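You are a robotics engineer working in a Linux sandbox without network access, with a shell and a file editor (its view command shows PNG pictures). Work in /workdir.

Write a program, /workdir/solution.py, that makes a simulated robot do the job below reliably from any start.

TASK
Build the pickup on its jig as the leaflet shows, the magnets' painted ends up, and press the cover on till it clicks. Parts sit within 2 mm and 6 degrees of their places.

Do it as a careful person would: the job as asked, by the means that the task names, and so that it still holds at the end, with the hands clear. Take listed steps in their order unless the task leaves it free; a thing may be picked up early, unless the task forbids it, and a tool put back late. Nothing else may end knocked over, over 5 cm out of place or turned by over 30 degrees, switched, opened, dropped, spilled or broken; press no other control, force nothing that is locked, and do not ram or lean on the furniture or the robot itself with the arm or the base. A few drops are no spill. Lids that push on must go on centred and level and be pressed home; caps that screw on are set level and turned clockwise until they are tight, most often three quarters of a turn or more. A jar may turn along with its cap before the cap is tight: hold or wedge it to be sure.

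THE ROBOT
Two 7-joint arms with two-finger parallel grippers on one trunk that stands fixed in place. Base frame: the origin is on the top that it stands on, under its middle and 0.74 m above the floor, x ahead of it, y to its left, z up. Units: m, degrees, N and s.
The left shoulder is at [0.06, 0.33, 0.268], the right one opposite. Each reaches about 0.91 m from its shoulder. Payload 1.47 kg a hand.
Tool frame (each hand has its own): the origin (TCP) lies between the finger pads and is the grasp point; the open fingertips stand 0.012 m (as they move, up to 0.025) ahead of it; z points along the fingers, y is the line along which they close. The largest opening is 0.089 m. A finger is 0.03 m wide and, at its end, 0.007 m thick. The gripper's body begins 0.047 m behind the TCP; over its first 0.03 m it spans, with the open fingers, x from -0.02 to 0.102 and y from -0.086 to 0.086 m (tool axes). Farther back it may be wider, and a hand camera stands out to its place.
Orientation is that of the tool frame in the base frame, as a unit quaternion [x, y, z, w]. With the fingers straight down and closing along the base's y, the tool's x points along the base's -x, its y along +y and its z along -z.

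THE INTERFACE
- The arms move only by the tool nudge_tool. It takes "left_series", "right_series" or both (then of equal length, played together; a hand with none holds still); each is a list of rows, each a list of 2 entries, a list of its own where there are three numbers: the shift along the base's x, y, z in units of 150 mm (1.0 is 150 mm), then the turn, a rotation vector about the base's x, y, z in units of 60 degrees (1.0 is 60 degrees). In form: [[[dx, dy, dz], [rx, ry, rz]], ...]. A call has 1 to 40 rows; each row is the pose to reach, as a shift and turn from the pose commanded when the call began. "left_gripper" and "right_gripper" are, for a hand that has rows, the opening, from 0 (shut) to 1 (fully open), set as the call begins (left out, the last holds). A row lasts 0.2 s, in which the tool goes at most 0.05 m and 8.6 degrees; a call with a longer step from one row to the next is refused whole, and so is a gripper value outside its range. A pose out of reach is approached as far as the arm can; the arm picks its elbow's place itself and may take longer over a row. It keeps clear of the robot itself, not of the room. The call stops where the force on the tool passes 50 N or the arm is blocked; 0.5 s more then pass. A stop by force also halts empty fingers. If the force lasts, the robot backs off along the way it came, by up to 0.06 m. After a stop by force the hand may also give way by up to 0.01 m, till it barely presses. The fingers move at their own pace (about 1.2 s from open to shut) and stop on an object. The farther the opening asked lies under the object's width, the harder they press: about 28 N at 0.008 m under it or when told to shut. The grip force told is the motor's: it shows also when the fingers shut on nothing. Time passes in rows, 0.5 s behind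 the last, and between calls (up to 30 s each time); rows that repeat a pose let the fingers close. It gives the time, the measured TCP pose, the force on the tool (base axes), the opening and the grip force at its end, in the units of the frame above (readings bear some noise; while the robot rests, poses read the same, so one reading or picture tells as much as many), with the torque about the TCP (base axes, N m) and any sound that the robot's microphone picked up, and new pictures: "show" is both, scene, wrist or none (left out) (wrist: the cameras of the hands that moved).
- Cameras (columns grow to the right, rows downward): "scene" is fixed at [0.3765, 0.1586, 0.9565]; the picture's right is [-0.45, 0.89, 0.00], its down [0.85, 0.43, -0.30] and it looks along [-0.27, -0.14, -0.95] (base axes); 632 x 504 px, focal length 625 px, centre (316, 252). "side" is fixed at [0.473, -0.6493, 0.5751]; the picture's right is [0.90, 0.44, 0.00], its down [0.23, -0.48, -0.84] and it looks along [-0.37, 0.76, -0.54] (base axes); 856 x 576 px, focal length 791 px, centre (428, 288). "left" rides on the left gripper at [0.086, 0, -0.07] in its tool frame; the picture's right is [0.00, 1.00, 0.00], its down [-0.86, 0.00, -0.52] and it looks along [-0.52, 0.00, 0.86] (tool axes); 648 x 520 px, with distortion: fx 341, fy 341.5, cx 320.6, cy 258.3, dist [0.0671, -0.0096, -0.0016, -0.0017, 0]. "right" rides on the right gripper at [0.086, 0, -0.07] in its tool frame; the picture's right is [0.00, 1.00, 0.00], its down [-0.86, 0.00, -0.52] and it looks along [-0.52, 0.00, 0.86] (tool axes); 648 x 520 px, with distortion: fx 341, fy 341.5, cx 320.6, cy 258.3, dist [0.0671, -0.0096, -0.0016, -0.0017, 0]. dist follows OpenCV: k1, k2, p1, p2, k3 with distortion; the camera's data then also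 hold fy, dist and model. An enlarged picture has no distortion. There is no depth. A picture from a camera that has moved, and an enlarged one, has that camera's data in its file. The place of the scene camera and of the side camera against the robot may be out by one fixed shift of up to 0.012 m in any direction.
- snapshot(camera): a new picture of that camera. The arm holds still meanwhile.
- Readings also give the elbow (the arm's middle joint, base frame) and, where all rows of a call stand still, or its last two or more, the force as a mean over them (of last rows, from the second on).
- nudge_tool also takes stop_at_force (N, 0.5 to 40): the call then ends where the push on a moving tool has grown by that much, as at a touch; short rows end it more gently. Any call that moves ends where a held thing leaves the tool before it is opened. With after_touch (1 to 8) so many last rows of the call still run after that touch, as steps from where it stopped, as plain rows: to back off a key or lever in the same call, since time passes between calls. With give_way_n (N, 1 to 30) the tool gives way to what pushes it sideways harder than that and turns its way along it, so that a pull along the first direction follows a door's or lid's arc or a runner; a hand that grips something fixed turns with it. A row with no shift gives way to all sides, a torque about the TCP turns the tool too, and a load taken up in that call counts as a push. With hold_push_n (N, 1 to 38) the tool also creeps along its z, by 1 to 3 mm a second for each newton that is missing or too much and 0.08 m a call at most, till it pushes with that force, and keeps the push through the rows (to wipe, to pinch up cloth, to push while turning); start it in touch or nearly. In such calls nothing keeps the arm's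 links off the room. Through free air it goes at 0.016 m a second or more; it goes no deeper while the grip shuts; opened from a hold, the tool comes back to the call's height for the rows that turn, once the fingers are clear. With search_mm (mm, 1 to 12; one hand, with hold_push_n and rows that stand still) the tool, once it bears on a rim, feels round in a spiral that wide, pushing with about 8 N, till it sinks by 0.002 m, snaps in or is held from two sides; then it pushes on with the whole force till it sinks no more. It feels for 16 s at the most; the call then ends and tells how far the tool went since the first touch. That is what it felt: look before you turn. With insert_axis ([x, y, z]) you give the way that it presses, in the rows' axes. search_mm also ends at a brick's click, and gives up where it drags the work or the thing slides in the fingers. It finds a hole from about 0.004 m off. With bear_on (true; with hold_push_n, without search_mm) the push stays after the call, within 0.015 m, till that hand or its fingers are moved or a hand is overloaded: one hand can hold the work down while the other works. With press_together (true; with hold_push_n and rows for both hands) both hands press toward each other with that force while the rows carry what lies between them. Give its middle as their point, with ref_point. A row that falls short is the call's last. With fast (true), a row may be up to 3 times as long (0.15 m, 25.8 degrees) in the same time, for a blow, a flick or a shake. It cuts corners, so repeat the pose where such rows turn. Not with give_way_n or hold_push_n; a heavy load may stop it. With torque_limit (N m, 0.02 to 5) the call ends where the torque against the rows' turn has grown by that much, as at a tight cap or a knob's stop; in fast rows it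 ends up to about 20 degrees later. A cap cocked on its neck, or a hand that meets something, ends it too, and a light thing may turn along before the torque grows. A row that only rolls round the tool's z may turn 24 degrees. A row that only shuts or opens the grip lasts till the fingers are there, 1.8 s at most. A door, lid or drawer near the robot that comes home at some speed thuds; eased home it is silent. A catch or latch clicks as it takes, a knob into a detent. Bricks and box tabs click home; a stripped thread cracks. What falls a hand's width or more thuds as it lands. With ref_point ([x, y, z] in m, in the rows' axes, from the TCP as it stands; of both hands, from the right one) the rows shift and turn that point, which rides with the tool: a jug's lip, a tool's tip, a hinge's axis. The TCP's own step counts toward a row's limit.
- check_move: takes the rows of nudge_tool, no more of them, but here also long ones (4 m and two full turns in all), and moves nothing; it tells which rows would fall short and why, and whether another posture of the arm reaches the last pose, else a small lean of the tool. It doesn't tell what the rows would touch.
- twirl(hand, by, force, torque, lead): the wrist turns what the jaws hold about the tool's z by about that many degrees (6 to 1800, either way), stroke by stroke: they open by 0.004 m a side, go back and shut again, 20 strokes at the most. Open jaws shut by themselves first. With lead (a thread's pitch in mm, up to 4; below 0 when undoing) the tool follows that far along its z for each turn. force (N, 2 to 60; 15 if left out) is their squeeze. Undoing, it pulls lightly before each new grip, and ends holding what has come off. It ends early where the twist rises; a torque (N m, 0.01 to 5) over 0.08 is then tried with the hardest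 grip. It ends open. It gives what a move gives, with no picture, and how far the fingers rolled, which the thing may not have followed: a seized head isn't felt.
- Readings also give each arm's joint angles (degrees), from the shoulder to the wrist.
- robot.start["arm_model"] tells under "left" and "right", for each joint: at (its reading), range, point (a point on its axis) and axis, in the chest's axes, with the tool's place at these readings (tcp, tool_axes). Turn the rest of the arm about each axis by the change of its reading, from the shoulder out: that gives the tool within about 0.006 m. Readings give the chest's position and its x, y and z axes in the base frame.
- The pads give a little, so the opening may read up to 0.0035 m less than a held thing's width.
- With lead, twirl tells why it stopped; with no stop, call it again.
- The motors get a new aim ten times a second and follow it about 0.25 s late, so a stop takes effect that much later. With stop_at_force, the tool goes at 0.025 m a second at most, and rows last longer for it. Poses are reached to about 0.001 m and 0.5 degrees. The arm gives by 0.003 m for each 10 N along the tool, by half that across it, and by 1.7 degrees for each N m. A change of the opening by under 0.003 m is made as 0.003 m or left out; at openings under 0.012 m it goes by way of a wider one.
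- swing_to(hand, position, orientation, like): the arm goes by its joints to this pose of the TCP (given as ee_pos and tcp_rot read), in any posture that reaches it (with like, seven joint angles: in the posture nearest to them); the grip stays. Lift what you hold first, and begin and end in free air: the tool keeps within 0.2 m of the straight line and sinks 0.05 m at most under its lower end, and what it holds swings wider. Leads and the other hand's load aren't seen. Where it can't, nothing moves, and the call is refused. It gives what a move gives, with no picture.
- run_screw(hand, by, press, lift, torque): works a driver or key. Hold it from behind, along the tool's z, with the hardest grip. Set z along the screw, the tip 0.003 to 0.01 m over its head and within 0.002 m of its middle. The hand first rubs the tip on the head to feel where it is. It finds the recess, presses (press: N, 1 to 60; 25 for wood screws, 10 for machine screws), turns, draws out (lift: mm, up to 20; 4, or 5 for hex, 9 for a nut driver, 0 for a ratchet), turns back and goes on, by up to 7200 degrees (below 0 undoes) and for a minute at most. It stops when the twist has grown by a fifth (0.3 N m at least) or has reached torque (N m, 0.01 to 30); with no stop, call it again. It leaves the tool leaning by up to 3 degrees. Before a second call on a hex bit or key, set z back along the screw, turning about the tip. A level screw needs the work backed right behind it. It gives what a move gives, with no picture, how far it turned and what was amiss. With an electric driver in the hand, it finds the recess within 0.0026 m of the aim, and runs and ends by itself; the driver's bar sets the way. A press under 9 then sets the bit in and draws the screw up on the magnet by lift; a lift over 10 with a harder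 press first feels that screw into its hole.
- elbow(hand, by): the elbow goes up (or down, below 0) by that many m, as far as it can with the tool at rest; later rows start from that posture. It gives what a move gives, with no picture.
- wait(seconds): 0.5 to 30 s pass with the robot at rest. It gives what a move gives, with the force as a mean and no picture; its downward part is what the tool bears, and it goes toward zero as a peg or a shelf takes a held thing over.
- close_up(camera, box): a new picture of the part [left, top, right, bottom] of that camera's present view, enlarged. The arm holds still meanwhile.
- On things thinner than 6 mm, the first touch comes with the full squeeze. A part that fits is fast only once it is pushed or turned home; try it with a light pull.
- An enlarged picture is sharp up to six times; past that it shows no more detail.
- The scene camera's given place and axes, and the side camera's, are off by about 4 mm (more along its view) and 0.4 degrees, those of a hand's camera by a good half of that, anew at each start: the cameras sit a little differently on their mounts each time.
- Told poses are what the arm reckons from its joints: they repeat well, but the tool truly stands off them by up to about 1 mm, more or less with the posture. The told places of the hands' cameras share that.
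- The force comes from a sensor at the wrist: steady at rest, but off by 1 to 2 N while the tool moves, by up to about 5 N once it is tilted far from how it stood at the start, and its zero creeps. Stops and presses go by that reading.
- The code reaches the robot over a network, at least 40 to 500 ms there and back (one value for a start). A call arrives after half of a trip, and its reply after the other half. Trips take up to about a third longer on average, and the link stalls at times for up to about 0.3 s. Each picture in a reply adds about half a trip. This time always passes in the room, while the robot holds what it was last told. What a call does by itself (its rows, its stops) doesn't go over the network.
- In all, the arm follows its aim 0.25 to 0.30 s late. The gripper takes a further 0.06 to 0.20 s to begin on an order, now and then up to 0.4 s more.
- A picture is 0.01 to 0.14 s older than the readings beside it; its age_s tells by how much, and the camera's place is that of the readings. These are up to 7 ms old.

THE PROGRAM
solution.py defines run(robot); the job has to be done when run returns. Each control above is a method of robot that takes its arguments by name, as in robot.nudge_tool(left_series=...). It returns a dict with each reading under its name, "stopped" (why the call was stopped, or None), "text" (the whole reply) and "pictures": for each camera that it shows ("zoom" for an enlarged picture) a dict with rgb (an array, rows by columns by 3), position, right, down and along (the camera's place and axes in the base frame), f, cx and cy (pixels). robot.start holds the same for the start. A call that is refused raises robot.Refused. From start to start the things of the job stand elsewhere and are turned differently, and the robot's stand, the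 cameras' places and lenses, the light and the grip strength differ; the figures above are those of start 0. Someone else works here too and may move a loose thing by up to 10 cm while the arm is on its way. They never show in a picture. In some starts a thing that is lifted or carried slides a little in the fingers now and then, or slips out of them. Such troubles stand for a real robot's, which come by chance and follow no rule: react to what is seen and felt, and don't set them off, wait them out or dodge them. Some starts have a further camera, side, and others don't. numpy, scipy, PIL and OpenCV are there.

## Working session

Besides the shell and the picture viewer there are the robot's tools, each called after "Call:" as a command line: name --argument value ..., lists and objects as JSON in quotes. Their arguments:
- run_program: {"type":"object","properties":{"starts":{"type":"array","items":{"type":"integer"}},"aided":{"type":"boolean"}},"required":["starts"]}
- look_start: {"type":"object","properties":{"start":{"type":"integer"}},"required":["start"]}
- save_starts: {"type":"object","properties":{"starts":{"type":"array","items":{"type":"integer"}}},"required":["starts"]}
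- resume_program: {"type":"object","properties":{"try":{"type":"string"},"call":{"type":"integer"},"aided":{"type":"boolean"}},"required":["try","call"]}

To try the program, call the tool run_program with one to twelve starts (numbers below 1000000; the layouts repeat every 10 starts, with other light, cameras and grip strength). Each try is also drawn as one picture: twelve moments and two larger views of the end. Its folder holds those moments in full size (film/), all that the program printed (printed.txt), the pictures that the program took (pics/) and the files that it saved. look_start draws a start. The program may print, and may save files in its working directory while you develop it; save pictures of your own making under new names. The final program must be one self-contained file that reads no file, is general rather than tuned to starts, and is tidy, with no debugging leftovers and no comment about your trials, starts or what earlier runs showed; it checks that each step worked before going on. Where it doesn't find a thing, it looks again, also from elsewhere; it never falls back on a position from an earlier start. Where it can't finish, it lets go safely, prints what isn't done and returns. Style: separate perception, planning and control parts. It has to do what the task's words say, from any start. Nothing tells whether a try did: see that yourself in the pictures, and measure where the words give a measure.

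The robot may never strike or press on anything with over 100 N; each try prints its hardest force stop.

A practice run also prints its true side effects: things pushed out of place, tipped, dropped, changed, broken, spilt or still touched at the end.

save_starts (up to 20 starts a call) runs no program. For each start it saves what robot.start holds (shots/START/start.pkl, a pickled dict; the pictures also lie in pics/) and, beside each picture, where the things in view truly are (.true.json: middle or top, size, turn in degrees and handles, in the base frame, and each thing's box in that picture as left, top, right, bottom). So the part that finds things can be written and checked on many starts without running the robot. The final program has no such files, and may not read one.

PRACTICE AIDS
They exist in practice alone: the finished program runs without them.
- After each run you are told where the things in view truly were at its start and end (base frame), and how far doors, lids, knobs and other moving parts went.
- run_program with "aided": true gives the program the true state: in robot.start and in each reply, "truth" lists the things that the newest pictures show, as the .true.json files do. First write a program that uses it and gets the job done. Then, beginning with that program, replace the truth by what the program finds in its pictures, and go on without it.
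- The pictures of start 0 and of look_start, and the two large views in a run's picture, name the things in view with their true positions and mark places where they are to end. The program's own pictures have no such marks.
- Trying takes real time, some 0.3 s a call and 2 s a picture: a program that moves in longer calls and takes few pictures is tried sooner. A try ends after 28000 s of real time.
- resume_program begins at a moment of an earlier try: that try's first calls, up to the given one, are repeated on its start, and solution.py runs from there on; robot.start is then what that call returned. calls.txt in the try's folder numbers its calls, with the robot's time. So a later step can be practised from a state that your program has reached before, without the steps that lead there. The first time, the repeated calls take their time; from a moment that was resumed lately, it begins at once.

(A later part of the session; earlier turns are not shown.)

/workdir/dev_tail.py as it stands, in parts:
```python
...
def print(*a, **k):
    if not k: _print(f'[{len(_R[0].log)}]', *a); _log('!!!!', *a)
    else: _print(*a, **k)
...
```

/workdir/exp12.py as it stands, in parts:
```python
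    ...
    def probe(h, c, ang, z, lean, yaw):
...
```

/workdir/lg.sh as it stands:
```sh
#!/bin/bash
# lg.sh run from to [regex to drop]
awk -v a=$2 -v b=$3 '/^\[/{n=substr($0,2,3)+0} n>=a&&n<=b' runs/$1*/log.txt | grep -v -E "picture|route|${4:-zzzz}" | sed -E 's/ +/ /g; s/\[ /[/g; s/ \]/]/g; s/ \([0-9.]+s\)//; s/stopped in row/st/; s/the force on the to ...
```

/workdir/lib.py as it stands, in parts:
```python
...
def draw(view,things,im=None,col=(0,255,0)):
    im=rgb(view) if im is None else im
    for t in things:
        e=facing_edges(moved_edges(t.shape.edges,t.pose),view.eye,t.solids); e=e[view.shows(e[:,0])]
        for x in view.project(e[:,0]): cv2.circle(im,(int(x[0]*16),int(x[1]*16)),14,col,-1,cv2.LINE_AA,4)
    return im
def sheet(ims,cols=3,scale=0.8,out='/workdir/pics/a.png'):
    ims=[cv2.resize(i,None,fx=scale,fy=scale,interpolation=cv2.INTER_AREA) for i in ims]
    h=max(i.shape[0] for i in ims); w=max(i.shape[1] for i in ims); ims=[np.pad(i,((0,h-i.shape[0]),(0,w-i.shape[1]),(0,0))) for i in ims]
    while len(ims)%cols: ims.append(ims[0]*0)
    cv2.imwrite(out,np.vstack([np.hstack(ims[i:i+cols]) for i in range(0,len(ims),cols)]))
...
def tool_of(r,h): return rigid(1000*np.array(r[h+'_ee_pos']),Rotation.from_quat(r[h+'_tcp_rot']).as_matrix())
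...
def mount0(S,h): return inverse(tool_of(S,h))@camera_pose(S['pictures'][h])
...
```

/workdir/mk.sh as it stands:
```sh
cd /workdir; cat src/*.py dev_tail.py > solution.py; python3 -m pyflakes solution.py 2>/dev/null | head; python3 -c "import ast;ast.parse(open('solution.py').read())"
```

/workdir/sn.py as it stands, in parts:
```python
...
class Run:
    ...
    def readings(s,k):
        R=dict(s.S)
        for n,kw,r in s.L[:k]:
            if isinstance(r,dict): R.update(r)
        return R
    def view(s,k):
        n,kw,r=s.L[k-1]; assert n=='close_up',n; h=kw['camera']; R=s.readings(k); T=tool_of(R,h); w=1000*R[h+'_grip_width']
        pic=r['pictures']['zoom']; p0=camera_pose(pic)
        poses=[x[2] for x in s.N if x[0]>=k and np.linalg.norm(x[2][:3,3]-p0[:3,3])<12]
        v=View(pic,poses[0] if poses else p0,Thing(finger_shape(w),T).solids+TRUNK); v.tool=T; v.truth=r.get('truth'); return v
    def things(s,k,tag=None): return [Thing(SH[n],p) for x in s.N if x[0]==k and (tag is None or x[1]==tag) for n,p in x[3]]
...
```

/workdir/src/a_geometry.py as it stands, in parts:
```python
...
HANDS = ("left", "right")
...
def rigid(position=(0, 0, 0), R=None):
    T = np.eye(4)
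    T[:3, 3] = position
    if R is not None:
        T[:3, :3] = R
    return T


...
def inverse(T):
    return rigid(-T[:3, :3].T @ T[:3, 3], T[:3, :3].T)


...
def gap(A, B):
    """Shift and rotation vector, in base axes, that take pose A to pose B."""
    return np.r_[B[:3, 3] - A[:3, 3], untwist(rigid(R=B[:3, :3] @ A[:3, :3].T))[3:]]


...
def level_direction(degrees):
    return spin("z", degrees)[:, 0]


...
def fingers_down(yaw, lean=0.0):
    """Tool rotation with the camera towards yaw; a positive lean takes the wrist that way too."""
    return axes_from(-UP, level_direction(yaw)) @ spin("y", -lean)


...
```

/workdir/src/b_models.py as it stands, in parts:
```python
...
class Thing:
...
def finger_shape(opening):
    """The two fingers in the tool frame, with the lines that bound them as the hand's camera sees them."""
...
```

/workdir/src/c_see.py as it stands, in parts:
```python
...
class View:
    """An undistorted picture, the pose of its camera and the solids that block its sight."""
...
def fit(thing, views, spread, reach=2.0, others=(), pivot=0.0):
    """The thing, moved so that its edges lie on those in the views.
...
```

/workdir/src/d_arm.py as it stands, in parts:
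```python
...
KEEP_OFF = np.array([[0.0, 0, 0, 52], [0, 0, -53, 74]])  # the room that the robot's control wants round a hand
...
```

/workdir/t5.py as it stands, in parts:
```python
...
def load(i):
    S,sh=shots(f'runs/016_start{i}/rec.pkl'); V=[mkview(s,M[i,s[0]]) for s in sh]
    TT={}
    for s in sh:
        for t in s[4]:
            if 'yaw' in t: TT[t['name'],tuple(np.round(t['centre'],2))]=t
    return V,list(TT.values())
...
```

Call:
run_program --starts '[2,4,12]' --aided true

```text
start 2: the program ran to its end; ended at 177 s after 259 calls; force stops 0; side effects: none; picture: runs/023_start2/film.png
truly, at the start (base frame, m): copper base plate middle [0.124, 0.197, 0.018], turned -90.0 degrees; wound bobbin middle [0.213, 0.226, 0.017], turned 74.0 degrees; blue-tipped pole magnet middle [0.109, -0.151, 0.01], turned 13.0 degrees; blue-tipped pole magnet middle [0.212, -0.156, 0.01], turned -39.0 degrees; red-tipped pole magnet middle [0.136, -0.121, 0.011], turned -144.0 degrees; red-tipped pole magnet middle [0.206, -0.209, 0.011], turned -61.0 degrees; blue-tipped pole magnet middle [0.177, -0.168, 0.02], turned 90.0 degrees; blue-tipped pole magnet middle [0.14, -0.169, 0.01], turned 1.0 degrees; pickup cover middle [0.299, 0.155, 0.013], turned -163.0 degrees; pickup leaflet middle [0.501, -0.013, 0.133], turned -95.0 degrees; magnet rack middle [0.177, -0.18, 0.009], turned -90.0 degrees; pickup parts board middle [0.187, 0.197, 0.009], turned -90.0 degrees; yellow patch lead middle [0.403, -0.516, 0.003]; blue patch lead middle [0.321, -0.516, 0.003]; pickup jig middle [0.167, 0.03, 0.019], turned -90.0 degrees; red patch lead middle [0.239, -0.517, 0.003]
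truly, at the end (base frame, m): copper base plate middle [0.124, 0.197, 0.018], turned -90.0 degrees; wound bobbin middle [0.213, 0.226, 0.017], turned 74.0 degrees; blue-tipped pole magnet middle [0.109, -0.151, 0.01], turned 13.0 degrees; blue-tipped pole magnet middle [0.212, -0.156, 0.01], turned -39.0 degrees; red-tipped pole magnet middle [0.136, -0.121, 0.011], turned -144.0 degrees; red-tipped pole magnet middle [0.206, -0.209, 0.011], turned -61.0 degrees; blue-tipped pole magnet middle [0.177, -0.168, 0.02], turned 90.0 degrees; blue-tipped pole magnet middle [0.14, -0.169, 0.01], turned 1.0 degrees; pickup cover middle [0.299, 0.155, 0.013], turned -163.0 degrees; magnet rack middle [0.177, -0.18, 0.009], turned -90.0 degrees; pickup jig middle [0.167, 0.03, 0.019], turned -90.0 degrees; red patch lead middle [0.239, -0.517, 0.003]; pickup leaflet middle [0.501, -0.013, 0.133], turned -95.0 degrees; yellow patch lead middle [0.403, -0.516, 0.003]; red plug middle [0.219, -0.6, 0.006], turned 90.0 degrees; red plug middle [0.259, -0.6, 0.006], turned 86.0 degrees

start 4: the program ran to its end; ended at 152 s after 263 calls; force stops 0; side effects: none; picture: runs/023_start4/film.png
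truly, at the start (base frame, m): copper base plate middle [0.108, 0.179, 0.018], turned -92.0 degrees; wound bobbin middle [0.172, 0.177, 0.017], turned -92.0 degrees; blue-tipped pole magnet middle [0.082, 0.063, 0.01], turned 96.0 degrees; blue-tipped pole magnet middle [0.177, -0.192, 0.02], turned 90.0 degrees; red-tipped pole magnet middle [0.223, -0.13, 0.011], turned 86.0 degrees; red-tipped pole magnet middle [0.142, -0.16, 0.011], turned -116.0 degrees; blue-tipped pole magnet middle [0.212, -0.185, 0.01], turned 80.0 degrees; blue-tipped pole magnet middle [0.22, -0.225, 0.01], turned -120.0 degrees; pickup cover middle [0.284, 0.126, 0.007], turned -119.0 degrees; pickup leaflet middle [0.483, 0.055, 0.133], turned -94.0 degrees; magnet rack middle [0.177, -0.18, 0.009], turned -90.0 degrees; pickup parts board middle [0.171, 0.177, 0.009], turned -92.0 degrees; pickup jig middle [0.167, 0.03, 0.019], turned -90.0 degrees; blue patch lead middle [0.321, -0.516, 0.003]
truly, at the end (base frame, m): copper base plate middle [0.108, 0.179, 0.018], turned -92.0 degrees; wound bobbin middle [0.172, 0.177, 0.017], turned -92.0 degrees; blue-tipped pole magnet middle [0.082, 0.063, 0.01], turned 96.0 degrees; blue-tipped pole magnet middle [0.177, -0.192, 0.02], turned 90.0 degrees; red-tipped pole magnet middle [0.223, -0.13, 0.011], turned 86.0 degrees; red-tipped pole magnet middle [0.142, -0.16, 0.011], turned -116.0 degrees; blue-tipped pole magnet middle [0.212, -0.185, 0.01], turned 80.0 degrees; blue-tipped pole magnet middle [0.22, -0.225, 0.01], turned -120.0 degrees; pickup cover middle [0.284, 0.126, 0.007], turned -119.0 degrees; magnet rack middle [0.177, -0.18, 0.009], turned -90.0 degrees; pickup jig middle [0.167, 0.03, 0.019], turned -90.0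 degrees; red patch lead middle [0.239, -0.517, 0.003]; blue patch lead middle [0.321, -0.516, 0.003]; pickup leaflet middle [0.483, 0.055, 0.133], turned -94.0 degrees; pickup parts board middle [0.171, 0.177, 0.009], turned -92.0 degrees

start 12: the program ran to its end; ended at 181 s after 263 calls; force stops 0; side effects: none; picture: runs/023_start12/film.png
truly, at the start (base frame, m): copper base plate middle [0.124, 0.197, 0.018], turned -90.0 degrees; wound bobbin middle [0.213, 0.226, 0.017], turned 74.0 degrees; blue-tipped pole magnet middle [0.109, -0.151, 0.01], turned 13.0 degrees; blue-tipped pole magnet middle [0.212, -0.156, 0.01], turned -39.0 degrees; red-tipped pole magnet middle [0.136, -0.121, 0.011], turned -144.0 degrees; red-tipped pole magnet middle [0.206, -0.209, 0.011], turned -61.0 degrees; blue-tipped pole magnet middle [0.177, -0.168, 0.02], turned 90.0 degrees; blue-tipped pole magnet middle [0.14, -0.169, 0.01], turned 1.0 degrees; pickup cover middle [0.299, 0.155, 0.013], turned -163.0 degrees; pickup leaflet middle [0.501, -0.013, 0.133], turned -95.0 degrees; pickup parts board middle [0.187, 0.197, 0.009], turned -90.0 degrees; magnet rack middle [0.177, -0.18, 0.009], turned -90.0 degrees; pickup jig middle [0.167, 0.03, 0.019], turned -90.0 degrees; yellow patch lead middle [0.403, -0.516, 0.003]; blue patch lead middle [0.321, -0.516, 0.003]
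truly, at the end (base frame, m): copper base plate middle [0.124, 0.197, 0.018], turned -90.0 degrees; wound bobbin middle [0.213, 0.226, 0.017], turned 74.0 degrees; blue-tipped pole magnet middle [0.109, -0.151, 0.01], turned 13.0 degrees; blue-tipped pole magnet middle [0.212, -0.156, 0.01], turned -39.0 degrees; red-tipped pole magnet middle [0.136, -0.121, 0.011], turned -144.0 degrees; red-tipped pole magnet middle [0.206, -0.209, 0.011], turned -61.0 degrees; blue-tipped pole magnet middle [0.177, -0.168, 0.02], turned 90.0 degrees; blue-tipped pole magnet middle [0.14, -0.169, 0.01], turned 1.0 degrees; pickup cover middle [0.299, 0.155, 0.013], turned -163.0 degrees; magnet rack middle [0.177, -0.18, 0.009], turned -90.0 degrees; pickup jig middle [0.167, 0.03, 0.019], turned -90.0 degrees; red patch lead middle [0.239, -0.517, 0.003]; blue patch lead middle [0.321, -0.516, 0.003]; yellow patch lead middle [0.403, -0.516, 0.003]; pickup leaflet middle [0.53, -0.004, 0.133], turned -93.0 degrees; red plug middle [0.219, -0.6, 0.006], turned 90.0 degrees
```

```bash
cd /workdir; cat > t32.py <<'E'
exec(open('lib.py').read())
import collections
from scipy.optimize import least_squares
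D=sum((pickle.load(open(f,'rb')) for f in glob.glob('runs/023_*/probe.pkl')),[])
print(collections.Counter((d[8],d[7]==-1) for d in D))
D=[d for d in D if d[7] not in (None,-1) and d[8] and ('body' in d[8] or 'other' in d[8] or 'itself' in d[8]) and d[7]<165]
T=np.array([rigid(np.r_[0,0,z]+level_direction(ang)*(r+1.5),fingers_down(yaw,lean)) for h,c,ang,z,lean,yaw,w,r,why in D]); W=np.array([d[6] for d in D]); A=np.array([d[2] for d in D])
def old(): return np.min([np.linalg.norm((T[:,:3,:3]@s[:3]+T[:,:3,3])[:,:2],axis=1)-46-s[3] for s in KEEP_OFF],0)
e=old(); print(len(D),'old',np.percentile(e,[0,5,25,50,75,95,100]))
for lo,hi in ((0,15),(20,30),(35,45),(70,80)): m=(W>lo)&(W<hi); print(' w',lo,m.sum(),np.percentile(e[m],[5,50,95]))
for a in range(-45,150,20): m=(A>=a)&(A<a+20); print(' ang',a,m.sum(),np.percentile(e[m],[5,50,95]) if m.any() else '')
for why in set(d[8] for d in D):
    for h in HANDS: m=np.array([d[8]==why and d[0]==h for d in D]); print(why,h,m.sum(),np.percentile(e[m],[5,50,95]) if m.any() else '',np.percentile(T[m,2,3],[5,50,95]) if m.any() else '')
pickle.dump((D,T,W,A),open('q3.pkl','wb'))
E
python3 t32.py
```

```text
Counter({("the arm would meet the robot's body", np.False_): 506, ('the arm would meet the other arm', np.False_): 36, ("the arm would meet the robot's body", True): 23, ('the arm is stretched', True): 15, ('the arm would meet the other arm', True): 7, ('joint 7 at its end (1 is at the shoulder)', True): 5, ('joint 6, 7 at its end (1 is at the shoulder)', True): 1, ('joint 1, 6 at its end (1 is at the shoulder)', np.False_): 1})
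532 old [-12.58  -5.5    2.5   11.5   20.5   38.83  52.43]
 w 0 173 [-5.68  3.5  35.45]
 w 20 116 [-5.82 12.41 43.37]
 w 35 106 [-3.9 12.5 28.1]
 w 70 137 [-3.79 21.3  40.62]
 ang -45 55 [-0.68 14.5  33.49]
 ang -25 47 [-0.46 12.5  36.22]
 ang -5 52 [ 1.6  14.72 42.85]
 ang 15 88 [-2.98 12.5  39.75]
 ang 35 80 [-6.88  8.5  40.26]
 ang 55 47 [-5.5   5.13 38.09]
 ang 75 47 [-9.14  5.5  30.  ]
 ang 95 51 [-5.77  6.5  28.45]
 ang 115 43 [-2.47 12.32 42.23]
 ang 135 22 [ 1.87 19.92 31.33]
the arm would meet the other arm left 36 [-6.5  11.17 31.19] [28.8  52.87 68.49]
the arm would meet the other arm right 0  
the arm would meet the robot's body left 307 [-5.5   9.5  39.94] [27.51 47.91 67.83]
the arm would meet the robot's body right 189 [-3.5  12.5  38.69] [27.76 49.5  67.56]
```

```bash
cd /workdir; cat > t33.py <<'E'
exec(open('lib.py').read())
from scipy.optimize import least_squares
D,T,W,A=pickle.load(open('q3.pkl','rb')); rng=np.random.default_rng(0)
def model(p,K,box):
    out=[]
    for k in range(K):
        x,y0,y1,z,r=p[4+5*k:9+5*k]
        for s in (-1,1):
            loc=np.c_[np.full(len(W),x),s*(y0+y1*W/2),np.full(len(W),z)]
            c=np.einsum('nij,nj->ni',T[:,:3,:3],loc)+T[:,:3,3]
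            q=np.maximum(np.abs(c[:,:2]-p[:2])-abs(p[3])*box,0)
            out.append(np.linalg.norm(q,axis=1)-46-r+p[2]*(c[:,2]-50)/100)
    return np.min(out,0)
for K in (1,2,3,4):
  for box in (0,1):
    best=None
    for _ in range(12):
        p0=np.r_[0,0,0,10,np.concatenate([[rng.uniform(-20,60),rng.uniform(0,40),rng.uniform(0,1),rng.uniform(-100,20),rng.uniform(20,50)] for k in range(K)])]
        r=least_squares(model,p0,args=(K,box),loss='soft_l1',f_scale=2,max_nfev=60)
        if best is None or r.cost<best.cost: best=r
    e=model(best.x,K,box); print(K,box,np.percentile(e,[0,2,10,50,90,98,100]).round(1),best.x[:4].round(1),best.x[4:].reshape(-1,5).round(1).tolist())
E
python3 t33.py
```

```text
1 0 [-25.1 -18.2 -12.1  -0.2  12.7  26.9  34. ] [-2.3 -7.2 18.1 19.1] [[8.5, -3.0, 0.5, -49.3, 96.4]]
1 1 [-25.8 -17.9 -12.   -0.   12.7  26.2  33.4] [-2.2 -7.  17.8  6.2] [[8.4, -3.2, 0.5, -49.4, 88.2]]
2 0 [-19.4 -14.4  -9.8   0.1   9.8  17.   25. ] [  -2.3   -6.1   12.  9616.4] [[103.9, -9.4, -0.1, -70.3, 36.6], [-0.4, 6.2, 0.5, -39.1, 80.2]]
2 1 [-18.8 -14.4  -9.7  -0.    9.7  16.9  24.8] [-2.1 -6.  11.6  3. ] [[97.2, 5.9, -0.3, -75.5, 42.0], [-0.7, 6.6, 0.5, -39.2, 75.8]]
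3 0 [-21.7 -11.3  -7.8   0.    7.3  14.8  25.6] [ -1.5  -5.5  13.2 -20.3] [[98.0, 7.8, -0.3, -75.3, 45.6], [-2.1, -3.6, 0.5, -26.6, 76.6], [0.1, 44.2, 0.5, -45.4, 50.1]]
3 1 [-21.7 -11.3  -7.7   0.1   7.4  14.8  25.3] [-1.5 -5.6 13.   1.4] [[-0.1, 45.1, 0.5, -44.9, 47.4], [98.2, -7.9, 0.3, -75.1, 43.4], [-1.9, -3.8, 0.5, -27.1, 75.0]]
4 0 [-21.5 -11.1  -7.8   0.    7.3  14.7  25.5] [-1.6 -5.6 12.8 10. ] [[-1.6, -3.8, 0.5, -27.0, 77.0], [98.2, 6.2, -0.3, -77.6, 46.4], [43.6, 30.3, -0.1, -97.2, 37.9], [-0.4, 44.6, 0.5, -45.0, 49.7]]
4 1 [-13.6 -10.   -6.2   0.    7.   13.   24. ] [-2.  -6.3  8.7  1.3] [[97.1, 5.4, -0.3, -80.7, 43.1], [-0.1, 45.9, 0.5, -43.8, 45.5], [-2.2, 3.1, 0.8, 11.9, 47.1], [-28.6, 4.6, -0.0, -80.0, 58.0]]
```

```bash
cd /workdir; cat > t33.py <<'E'
exec(open('lib.py').read())
from scipy.optimize import least_squares
D,T,W,A=pickle.load(open('q3.pkl','rb')); rng=np.random.default_rng(int(sys.argv[1])); R=T[:,:3,:3]; P=T[:,:3,3]
def model(p,C,K):
    col=p[:4*C].reshape(C,4); h=p[4*C:].reshape(K,5)
    y=h[:,1]+h[:,2]*W[:,None]/2
    base=P[:,None]+h[None,:,0,None]*R[:,None,:,0]+h[None,:,3,None]*R[:,None,:,2]
    c=np.concatenate([base+y[...,None]*R[:,None,:,1],base-y[...,None]*R[:,None,:,1]],1); r=np.r_[h[:,4],h[:,4]]
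    d=np.linalg.norm(c[:,:,None]-col[:,:3],axis=3)-col[:,3]-r[:,None]
    return d.min((1,2))
H0=np.array([[97,0,0,-80,43],[0,45,.5,-44,45],[0,3,.8,12,47],[-28,0,0,-80,58],[0,20,.5,-20,50]],float)
for C,K in ((2,4),(3,4),(3,5),(4,5)):
    best=None
    for _ in range(8):
        p0=np.r_[np.c_[rng.normal(0,4,(C,2)),np.sort(rng.uniform(0,200,C)),np.full(C,52)].ravel(),(H0[:K]+rng.normal(0,1,(K,5))*[5,5,.1,8,3]).ravel()]
        r=least_squares(model,p0,args=(C,K),loss='soft_l1',f_scale=2,max_nfev=50,x_scale=np.r_[np.ones(4*C),np.tile([1,1,.03,1,1],K)])
        if best is None or r.cost<best.cost: best=r
    e=model(best.x,C,K); print(C,K,np.percentile(e,[0,2,10,50,90,98,100]).round(1),best.x[:4*C].reshape(-1,4).round().tolist(),best.x[4*C:].reshape(-1,5).round(1).tolist())
E
(python3 t33.py 0 > o1.txt & python3 t33.py 1 > o2.txt; wait); cat o1.txt o2.txt
```

```text
2 4 [-18.3  -8.4  -4.3   0.1   5.    9.4  20.6] [[14.0, -1.0, 70.0, 94.0], [-18.0, -9.0, 73.0, 104.0]] [[88.8, 15.0, -0.6, -24.2, -27.6], [-0.4, 43.2, 0.6, -50.2, -10.9], [-1.7, 1.0, 0.8, 5.5, -2.9], [-69.0, -15.7, -0.2, -32.3, -47.0]]
3 4 [-8.6 -5.7 -3.2  0.1  3.   7.2 18.1] [[16.0, 0.0, 63.0, 35.0], [-22.0, -11.0, 64.0, 48.0], [-2.0, -7.0, 136.0, 41.0]] [[99.3, -8.6, 0.3, -75.4, 40.8], [0.0, 43.8, 0.6, -48.9, 46.8], [-0.9, 1.1, 0.9, 9.2, 51.7], [-28.1, 4.5, -0.1, -83.1, 60.4]]
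3 5 [-16.3  -8.8  -3.5  -0.1   4.3   9.1  17.7] [[17.0, 0.0, 54.0, -63.0], [15.0, -1.0, 78.0, -59.0], [-17.0, -8.0, 71.0, -46.0]] [[92.9, 10.3, -0.1, -30.3, 122.8], [-0.5, 43.0, 0.6, -54.1, 141.4], [-11.0, 7.8, 0.8, 17.4, 134.3], [-57.5, 13.5, 0.2, -39.3, 115.3], [17.8, 9.6, 0.9, 15.2, 128.3]]
4 5 [-8.  -5.2 -3.4 -0.   2.9  7.  17.4] [[-24.0, -9.0, 65.0, 57.0], [16.0, 0.0, 63.0, 47.0], [-1.0, -7.0, 129.0, 50.0], [-3.0, -7.0, 162.0, 52.0]] [[101.0, -4.0, -0.0, -87.4, 30.3], [-0.4, 45.8, 0.6, -47.2, 32.8], [-1.1, 1.2, 0.9, 9.1, 39.9], [-31.6, 4.6, -0.0, -82.8, 46.2], [4.3, 24.1, -0.1, -62.0, 54.0]]
2 4 [-18.   -9.2  -4.3   0.1   4.7   9.2  20.8] [[15.0, -1.0, 70.0, 165901.0], [-18.0, -9.0, 74.0, 165912.0]] [[90.8, -10.8, 0.1, -22.8, -165837.3], [-0.3, 42.9, 0.6, -50.3, -165818.4], [-1.7, 1.2, 0.8, 5.4, -165810.7], [-67.1, -14.5, -0.2, -33.0, -165853.0]]
3 4 [-8.4 -5.7 -3.2  0.   3.1  7.2 18. ] [[16.0, 0.0, 63.0, 24.0], [-22.0, -11.0, 64.0, 37.0], [-2.0, -7.0, 137.0, 29.0]] [[99.1, 8.4, -0.3, -75.7, 52.4], [-0.0, 43.9, 0.6, -48.8, 58.0], [-1.0, 1.3, 0.9, 9.4, 62.9], [-26.5, -3.7, 0.1, -83.6, 73.4]]
3 5 [-10.1  -5.8  -3.2   0.    2.9   7.3  18. ] [[16.0, 0.0, 63.0, 32.0], [-22.0, -11.0, 64.0, 45.0], [-2.0, -7.0, 136.0, 38.0]] [[100.4, -7.1, 0.0, -74.1, 41.9], [-0.5, 45.1, 0.6, -48.3, 48.5], [-1.0, 1.1, 0.9, 9.4, 54.6], [-28.1, -4.5, 0.1, -83.1, 63.4], [16.4, 34.0, 0.2, -54.2, 50.9]]
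4 5 [-8.6 -4.5 -2.9  0.   2.8  6.7 18.5] [[16.0, 0.0, 64.0, 304.0], [-22.0, -10.0, 67.0, 316.0], [7.0, -5.0, 132.0, 303.0], [-5.0, -4.0, 143.0, 307.0]] [[97.7, -7.9, 0.3, -72.8, -228.6], [-0.1, 42.9, 0.6, -50.1, -221.8], [-15.1, 7.9, 0.8, 13.8, -232.1], [-28.9, -3.5, 0.0, -83.9, -210.5], [22.8, 12.3, 0.8, 16.6, -241.1]]
```

```bash
cd /workdir; cat > t34.py <<'E'
exec(open('sn.py').read().split("if __name__")[0])
R=Run('022_start2'); ims=[]
m0=mount0(R.S,'right')
for k in (7,37):
    n,kw,r=R.L[k-1]; rd=R.readings(k); T=tool_of(rd,'right'); w=rd['right_grip_width']*1e3
    v=View(r['pictures']['zoom'],T@m0); sh=finger_shape(w)
    fs=sorted((fit(Thing(sh,T@rigid(s)),[v],(3,3,4,.25,.25,.25),2.5) for s in itertools.product((0,-3.5,3.5),repeat=3)),key=lambda f:-f.merit)
    print(k,w); 
    for f in fs[:12:2]: print('  ',round(f.support,2),gap(m0,inverse(f.pose)@v.pose))
    ims.append(draw(v,[fs[0]]))
for k in (35,37): ims.append(draw(R.view(k),R.things(k)))
sheet(ims,2,1.0)
E
python3 t34.py; ./lg.sh 022_start2 0 27 "review|swing|^ <(red|blue)"
```

```text
7 39.6
   1.0 [-1.61  1.93  1.28  0.18 -0.15 -0.05]
   1.0 [-1.61  1.93  1.28  0.18 -0.16 -0.05]
   1.0 [-1.61  1.93  1.29  0.18 -0.16 -0.05]
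   1.0 [-1.62  1.93  1.28  0.18 -0.15 -0.05]
   1.0 [-1.62  1.93  1.27  0.18 -0.15 -0.05]
   1.0 [-1.62  1.93  1.28  0.18 -0.15 -0.05]
37 30.0
   0.95 [-0.28  1.88 -1.94  0.12  0.11 -0.04]
   0.95 [-0.28  1.89 -1.96  0.12  0.11 -0.04]
   0.95 [-0.28  1.89 -1.96  0.12  0.11 -0.04]
   0.93 [-0.28  1.89 -1.94  0.12  0.11 -0.04]
   0.62 [ 1.13  4.2  -3.33  0.75  0.1   0.57]
   0.58 [ 2.92 -0.37 -6.56 -0.63  0.05 -0.16]
[1 2] nudge l [426.5 180.8 379.7] w 88.8 F [0. 0. -0.8] [39 -16 -14 108 -4 88 -154] 
[2 3] nudge r [402.9 -227.2 380.3] w 88.8 F [0. 0.2 -0.2] [77 -34 -42 113 -22 94 -141] 
[6 11] nudge r [243.1 -260.1 388.3] w 39.6 F [0.3 -0.2 0.] [51 -44 -20 122 -5 112 -144] 
[7 11] true_mount [-1.6 1.9 1.3 0.2 -0.2 -0.]
[15 25] nudge l [117. 261.1 387.6] w 39.9 F [0.3 -0.1 -0.2] [118 -75 -1 135 -19 125 107] 
[16 25] true_mount [-0.8 -1.9 3.8 -0.2 -0.1 -0.3]
[22 38] find_leaflet [<leafle [406.2 2.1 0.2] y-95 t0.0 s0.67/0.95>]
 <jig [166.2 28.6 0.] y-90 t0.1 s0.85/0.58 err[-0.8 -1.3 -1.] tt0>
 <board [185.6 195.9 0.] y90 t0.0 s0.93/0.97 err[-1.4 -1.1 -4.5] tt0>
 <base p [127.3 196.4 21.8] y-91 t3.5 s0.99/1.00 err[-0.7 -0.6 4.5] tt0>
 <bobbin [208.3 225.8 4.4] y74 t1.4 s0.81/0.59 err[-0.8 -1.4 -5.1] tt0>
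 <cover [297.7 154.7 6.4] y17 t10.2 s0.79/1.00 err[-0.2 -0.7 0.2] tt9>
 <board [185.6 195.9 0.] y90 t0.0 s0.93/0.97 err[-1.4 -1.1 -4.5] tt0>
 <rack [181.4 -180.6 0.] y90 t0.0 s0.98/0.83>
 <jig [171.5 29.7 -0.] y-90 t0.1 s0.93/1.00 err[4.5 -0.3 -1.] tt0>
 <base p [132.6 196.1 18.9] y-90 t3.3 s0.97/0.84 err[4.6 -0.9 1.5] tt0>
 <bobbin [213.9 226.7 7.2] y74 t3.2 s0.72/0.75 err[4.4 -0.2 -2.1] tt0>
 <cover [303.8 155.5 6.1] y17 t9.0 s0.94/0.91 err[5.8 0.2 -0.] tt9>
 <red ma [140.6 -121.2 -0.] y90 t0.0 s0.97/1.00 err[4.6 -0.2 -0.] tt0>
 <red ma [210.1 -209.3 0.] y90 t0.0 s0.92/0.99 err[4.1 -0.3 0.] tt0>
 <blue m [181.3 -168.3 10.] y90 t0.0 s0.94/0.72 err[4.3 -0.3 -0.5] tt0>
 <blue m [144.4 -169.2 -0.] y90 t0.0 s0.90/1.00 err[4.4 -0.2 -0.5] tt0>
 <blue m [113.6 -151.2 -0.] y90 t0.0 s1.00/1.00 err[4.6 -0.2 -0.5] tt0>
 <blue m [216.5 -156.5 -0.] y90 t0.0 s0.97/1.00 err[4.5 -0.5 -0.5] tt0>
 <rack [182.3 -181.6 0.] y90 t0.1 s0.99/1.00>
 <red ma [141.6 -122.8 -0.] y90 t0.0 s1.00/1.00 err[5.6 -1.8 -0.] tt0>
 <red ma [211.4 -210.6 0.] y90 t0.0 s0.79/1.00 err[5.4 -1.6 0.] tt0>
 <blue m [182.2 -169.5 10.] y90 t0.0 s0.94/0.72 err[5.2 -1.5 -0.5] tt0>
 <blue m [217.5 -157.4 -0.] y90 t0.0 s0.97/1.00 err[5.5 -1.4 -0.5] tt0>
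 <blue m [145.3 -170.4 -0.] y90 t0.0 s0.93/1.00 err[5.3 -1.4 -0.5] tt0>
 <blue m [114.6 -152.5 -0.] y90 t0.0 s1.00/1.00 err[5.6 -1.5 -0.5] tt0>
[22 38] plan_pick <opt right c68 [127.3 200.2 43.1] lean11 yaw-90 g14 [129 20 -47 122 21 35 159]>
[24 58] nudge r [126. 200.2 121.7] w 39.6 F [0.2 -0.1 0.] [129 19 -46 122 21 35 159] 
 <board [188.8 198. 0.] y90 t0.2 s0.98/0.65 err[1.8 1. -4.5] tt0>
 <base p [129.1 197.7 18.1] y-90 t0.9 s0.97/1.00 err[1.1 0.7 0.8] tt0>
 <bobbin [210.5 227.5 9.8] y74 t0.5 s0.95/1.00 err[1.3 0.4 0.3] tt0>
[25 58] follow_up <opt right c68 [124.8 201.5 42.5] lean12 yaw-90 g14 [127 19 -46 122 24 35 156]>
[26 60] nudge r [125.2 201. 65.1] w 39.6 F [0.1 -0.6 0.1] [120 25 -37 123 32 28 150] 
[27 60] measure <base p [129.3 197.8 17.5] y-90 t0.4 s0.96/1.00 err[1.3 0.8 0.2] tt0>
[27 60] follow_up <opt right c68 [125.2 201.6 41.9] lean12 yaw-90 g14 [127 19 -45 122 25 35 155]>
```

```bash
cd /workdir && sh mk.sh && wc -l src/*.py && ls && cat src/a_geometry.py
```

```text
  171 src/a_geometry.py
  283 src/b_models.py
  181 src/c_see.py
  141 src/c_see2.py
  131 src/c_see3.py
  131 src/d_arm.py
  260 src/e_plan.py
  141 src/f_control.py
  384 src/g_job.py
 1823 total
dev2.py
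dev3.py
dev_tail.py
devlib.py
dims.py
exp1.py
exp10.py
exp11.py
exp12.py
exp2.py
exp3.py
exp4.py
exp5.py
exp6.py
exp7.py
exp8.py
exp9.py
fit0.py
fit1.py
fit2.py
kin.py
lg.sh
lib.py
mk.sh
mont.py
mounts.pkl
o1.txt
o2.txt
ov.py
p.out
pics
plantest.py
pt2.py
pt3.py
q1.pkl
q2.pkl
q3.pkl
reach.py
runs
sh2.py
shots
sn.py
solution.py
src
start0
sub.py
t1.py
t10.py
t11.py
t12.py
t13.py
t14.py
t15.py
t16.py
t17.py
t18.py
t19.py
t2.py
t20.py
t21.py
t22.py
t23.py
t24.py
t25.py
t26.py
t27.py
t28.py
t29.py
t29b.py
t3.py
t30.py
t31.py
t32.py
t33.py
t34.py
t4.py
t5.py
t6.py
t7.py
t8.py
t9.py
tr.py
"""Builds a single-coil pickup on its jig: base plate, bobbin, six pole magnets, cover.

Lengths are in millimetres and angles in degrees; poses are 4 x 4 matrices in the base frame.
The parts of this file: geometry, models of the things, perception, planning, control, the job.
"""
import heapq
import itertools
from contextlib import suppress
from dataclasses import dataclass, field, replace
from functools import cache

import cv2
import numpy as np
from scipy.spatial.transform import Rotation

HANDS = ("left", "right")
UP = np.array([0.0, 0.0, 1.0])


class Trouble(Exception):
    """A step did not work out; the job may look again and try once more."""


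class Impasse(Exception):
    """The job cannot go on."""


class Refusal(Trouble):
    """The robot would not make a move, and has not moved."""


# ======================================================================================
# Geometry
# ======================================================================================

def unit(v):
    v = np.asarray(v, float)
    return v / np.maximum(np.linalg.norm(v, axis=-1, keepdims=True), 1e-12)


def spin(axis, degrees):
    """Rotation matrices about the x, y or z axis, for one angle or an array of them."""
    a = np.radians(degrees)
    k = "xyz".index(axis)
    i, j = (k + 1) % 3, (k + 2) % 3
    R = np.zeros(np.shape(a) + (3, 3))
    R[..., k, k] = 1.0
    R[..., i, i] = R[..., j, j] = np.cos(a)
    R[..., j, i] = np.sin(a)
    R[..., i, j] = -np.sin(a)
    return R


def rigid(position=(0, 0, 0), R=None):
    T = np.eye(4)
    T[:3, 3] = position
    if R is not None:
        T[:3, :3] = R
    return T


def flat(x, y, z, yaw):
    return rigid((x, y, z), spin("z", yaw))


def inverse(T):
    return rigid(-T[:3, :3].T @ T[:3, 3], T[:3, :3].T)


def carried(T, points):
    return np.asarray(points, float) @ T[:3, :3].T + T[:3, 3]


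def shifted(T, shift):
    return rigid(T[:3, 3] + shift, T[:3, :3])


def raised(T, height):
    return shifted(T, UP * height)


def twist(v):
    """The pose for six numbers: a shift and a rotation vector."""
    return rigid(v[:3], Rotation.from_rotvec(v[3:], degrees=True).as_matrix())


def untwist(T):
    return np.r_[T[:3, 3], Rotation.from_matrix(T[:3, :3]).as_rotvec(degrees=True)]


def gap(A, B):
    """Shift and rotation vector, in base axes, that take pose A to pose B."""
    return np.r_[B[:3, 3] - A[:3, 3], untwist(rigid(R=B[:3, :3] @ A[:3, :3].T))[3:]]


def angle_between(a, b):
    return float(np.degrees(np.arccos(np.clip(unit(a) @ unit(b), -1, 1))))


def heading(v):
    return float(np.degrees(np.arctan2(v[1], v[0])))


def level_direction(degrees):
    return spin("z", degrees)[:, 0]


def wrapped(degrees):
    return (degrees + 180.0) % 360.0 - 180.0


def axes_from(z, x_hint):
    """Rotation with that z axis and its x axis as near to the hint as can be."""
    z = unit(z)
    y = unit(np.cross(z, x_hint))
    return np.column_stack([np.cross(y, z), y, z])


def fingers_down(yaw, lean=0.0):
    """Tool rotation with the camera towards yaw; a positive lean takes the wrist that way too."""
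    return axes_from(-UP, level_direction(yaw)) @ spin("y", -lean)


def rectangle(length, width, x=0.0, y=0.0):
    return np.array([[-1, -1], [1, -1], [1, 1], [-1, 1]]) * [length / 2, width / 2] + [x, y]


def circle(radius, x=0.0, y=0.0, corners=16):
    return radius * spin("z", np.arange(corners) * 360 / corners)[:, :2, 0] + [x, y]


def rounded(length, width, radius):
    """Outline of a rectangle with round corners."""
    arcs = [centre + radius * spin("z", start + np.linspace(4, 86, 5))[:, :2, 0]
            for centre, start in zip(rectangle(length - 2 * radius, width - 2 * radius), (180, 270, 0, 90))]
    return np.vstack(arcs)


def wall_normals(outline):
    sides = np.roll(outline, -1, 0) - outline
    return unit(sides[:, ::-1] * [1, -1])


class Solid:
    """A convex prism: an anticlockwise outline, from one height to another in a frame of its own."""

    def __init__(self, outline, low, high, pose=np.eye(4)):
        self.outline, self.low, self.high, self.pose = outline, low, high, pose
        self.normals = wall_normals(outline)
        self.offsets = (self.normals * outline).sum(1)

    @property
    def top(self):
        return self.pose[2, 3] + self.high

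    def placed(self, T):
        return Solid(self.outline, self.low, self.high, T @ self.pose)

    def distance(self, points):
        p = carried(inverse(self.pose), points)
        aside = (p[..., :2] @ self.normals.T - self.offsets).max(-1)
        above = np.maximum(p[..., 2] - self.high, self.low - p[..., 2])
        return np.hypot(np.maximum(aside, 0), np.maximum(above, 0)) + np.minimum(np.maximum(aside, above), 0)

    def hides(self, points, eye, grown=-0.3):
        """Which points have this solid between themselves and the eye."""
        planes = np.vstack([np.c_[self.normals, np.zeros(len(self.normals))], UP, -UP]) @ self.pose[:3, :3].T
        room = np.r_[self.offsets, self.high, -self.low] + grown - (points - self.pose[:3, 3]) @ planes.T
        rate = (eye - points) @ planes.T
        crossing = room / np.where(np.abs(rate) < 1e-9, 1e-9, rate)
        return np.where(rate < 0, crossing, 0).max(-1) < np.where(rate >= 0, crossing, 1).min(-1)
```

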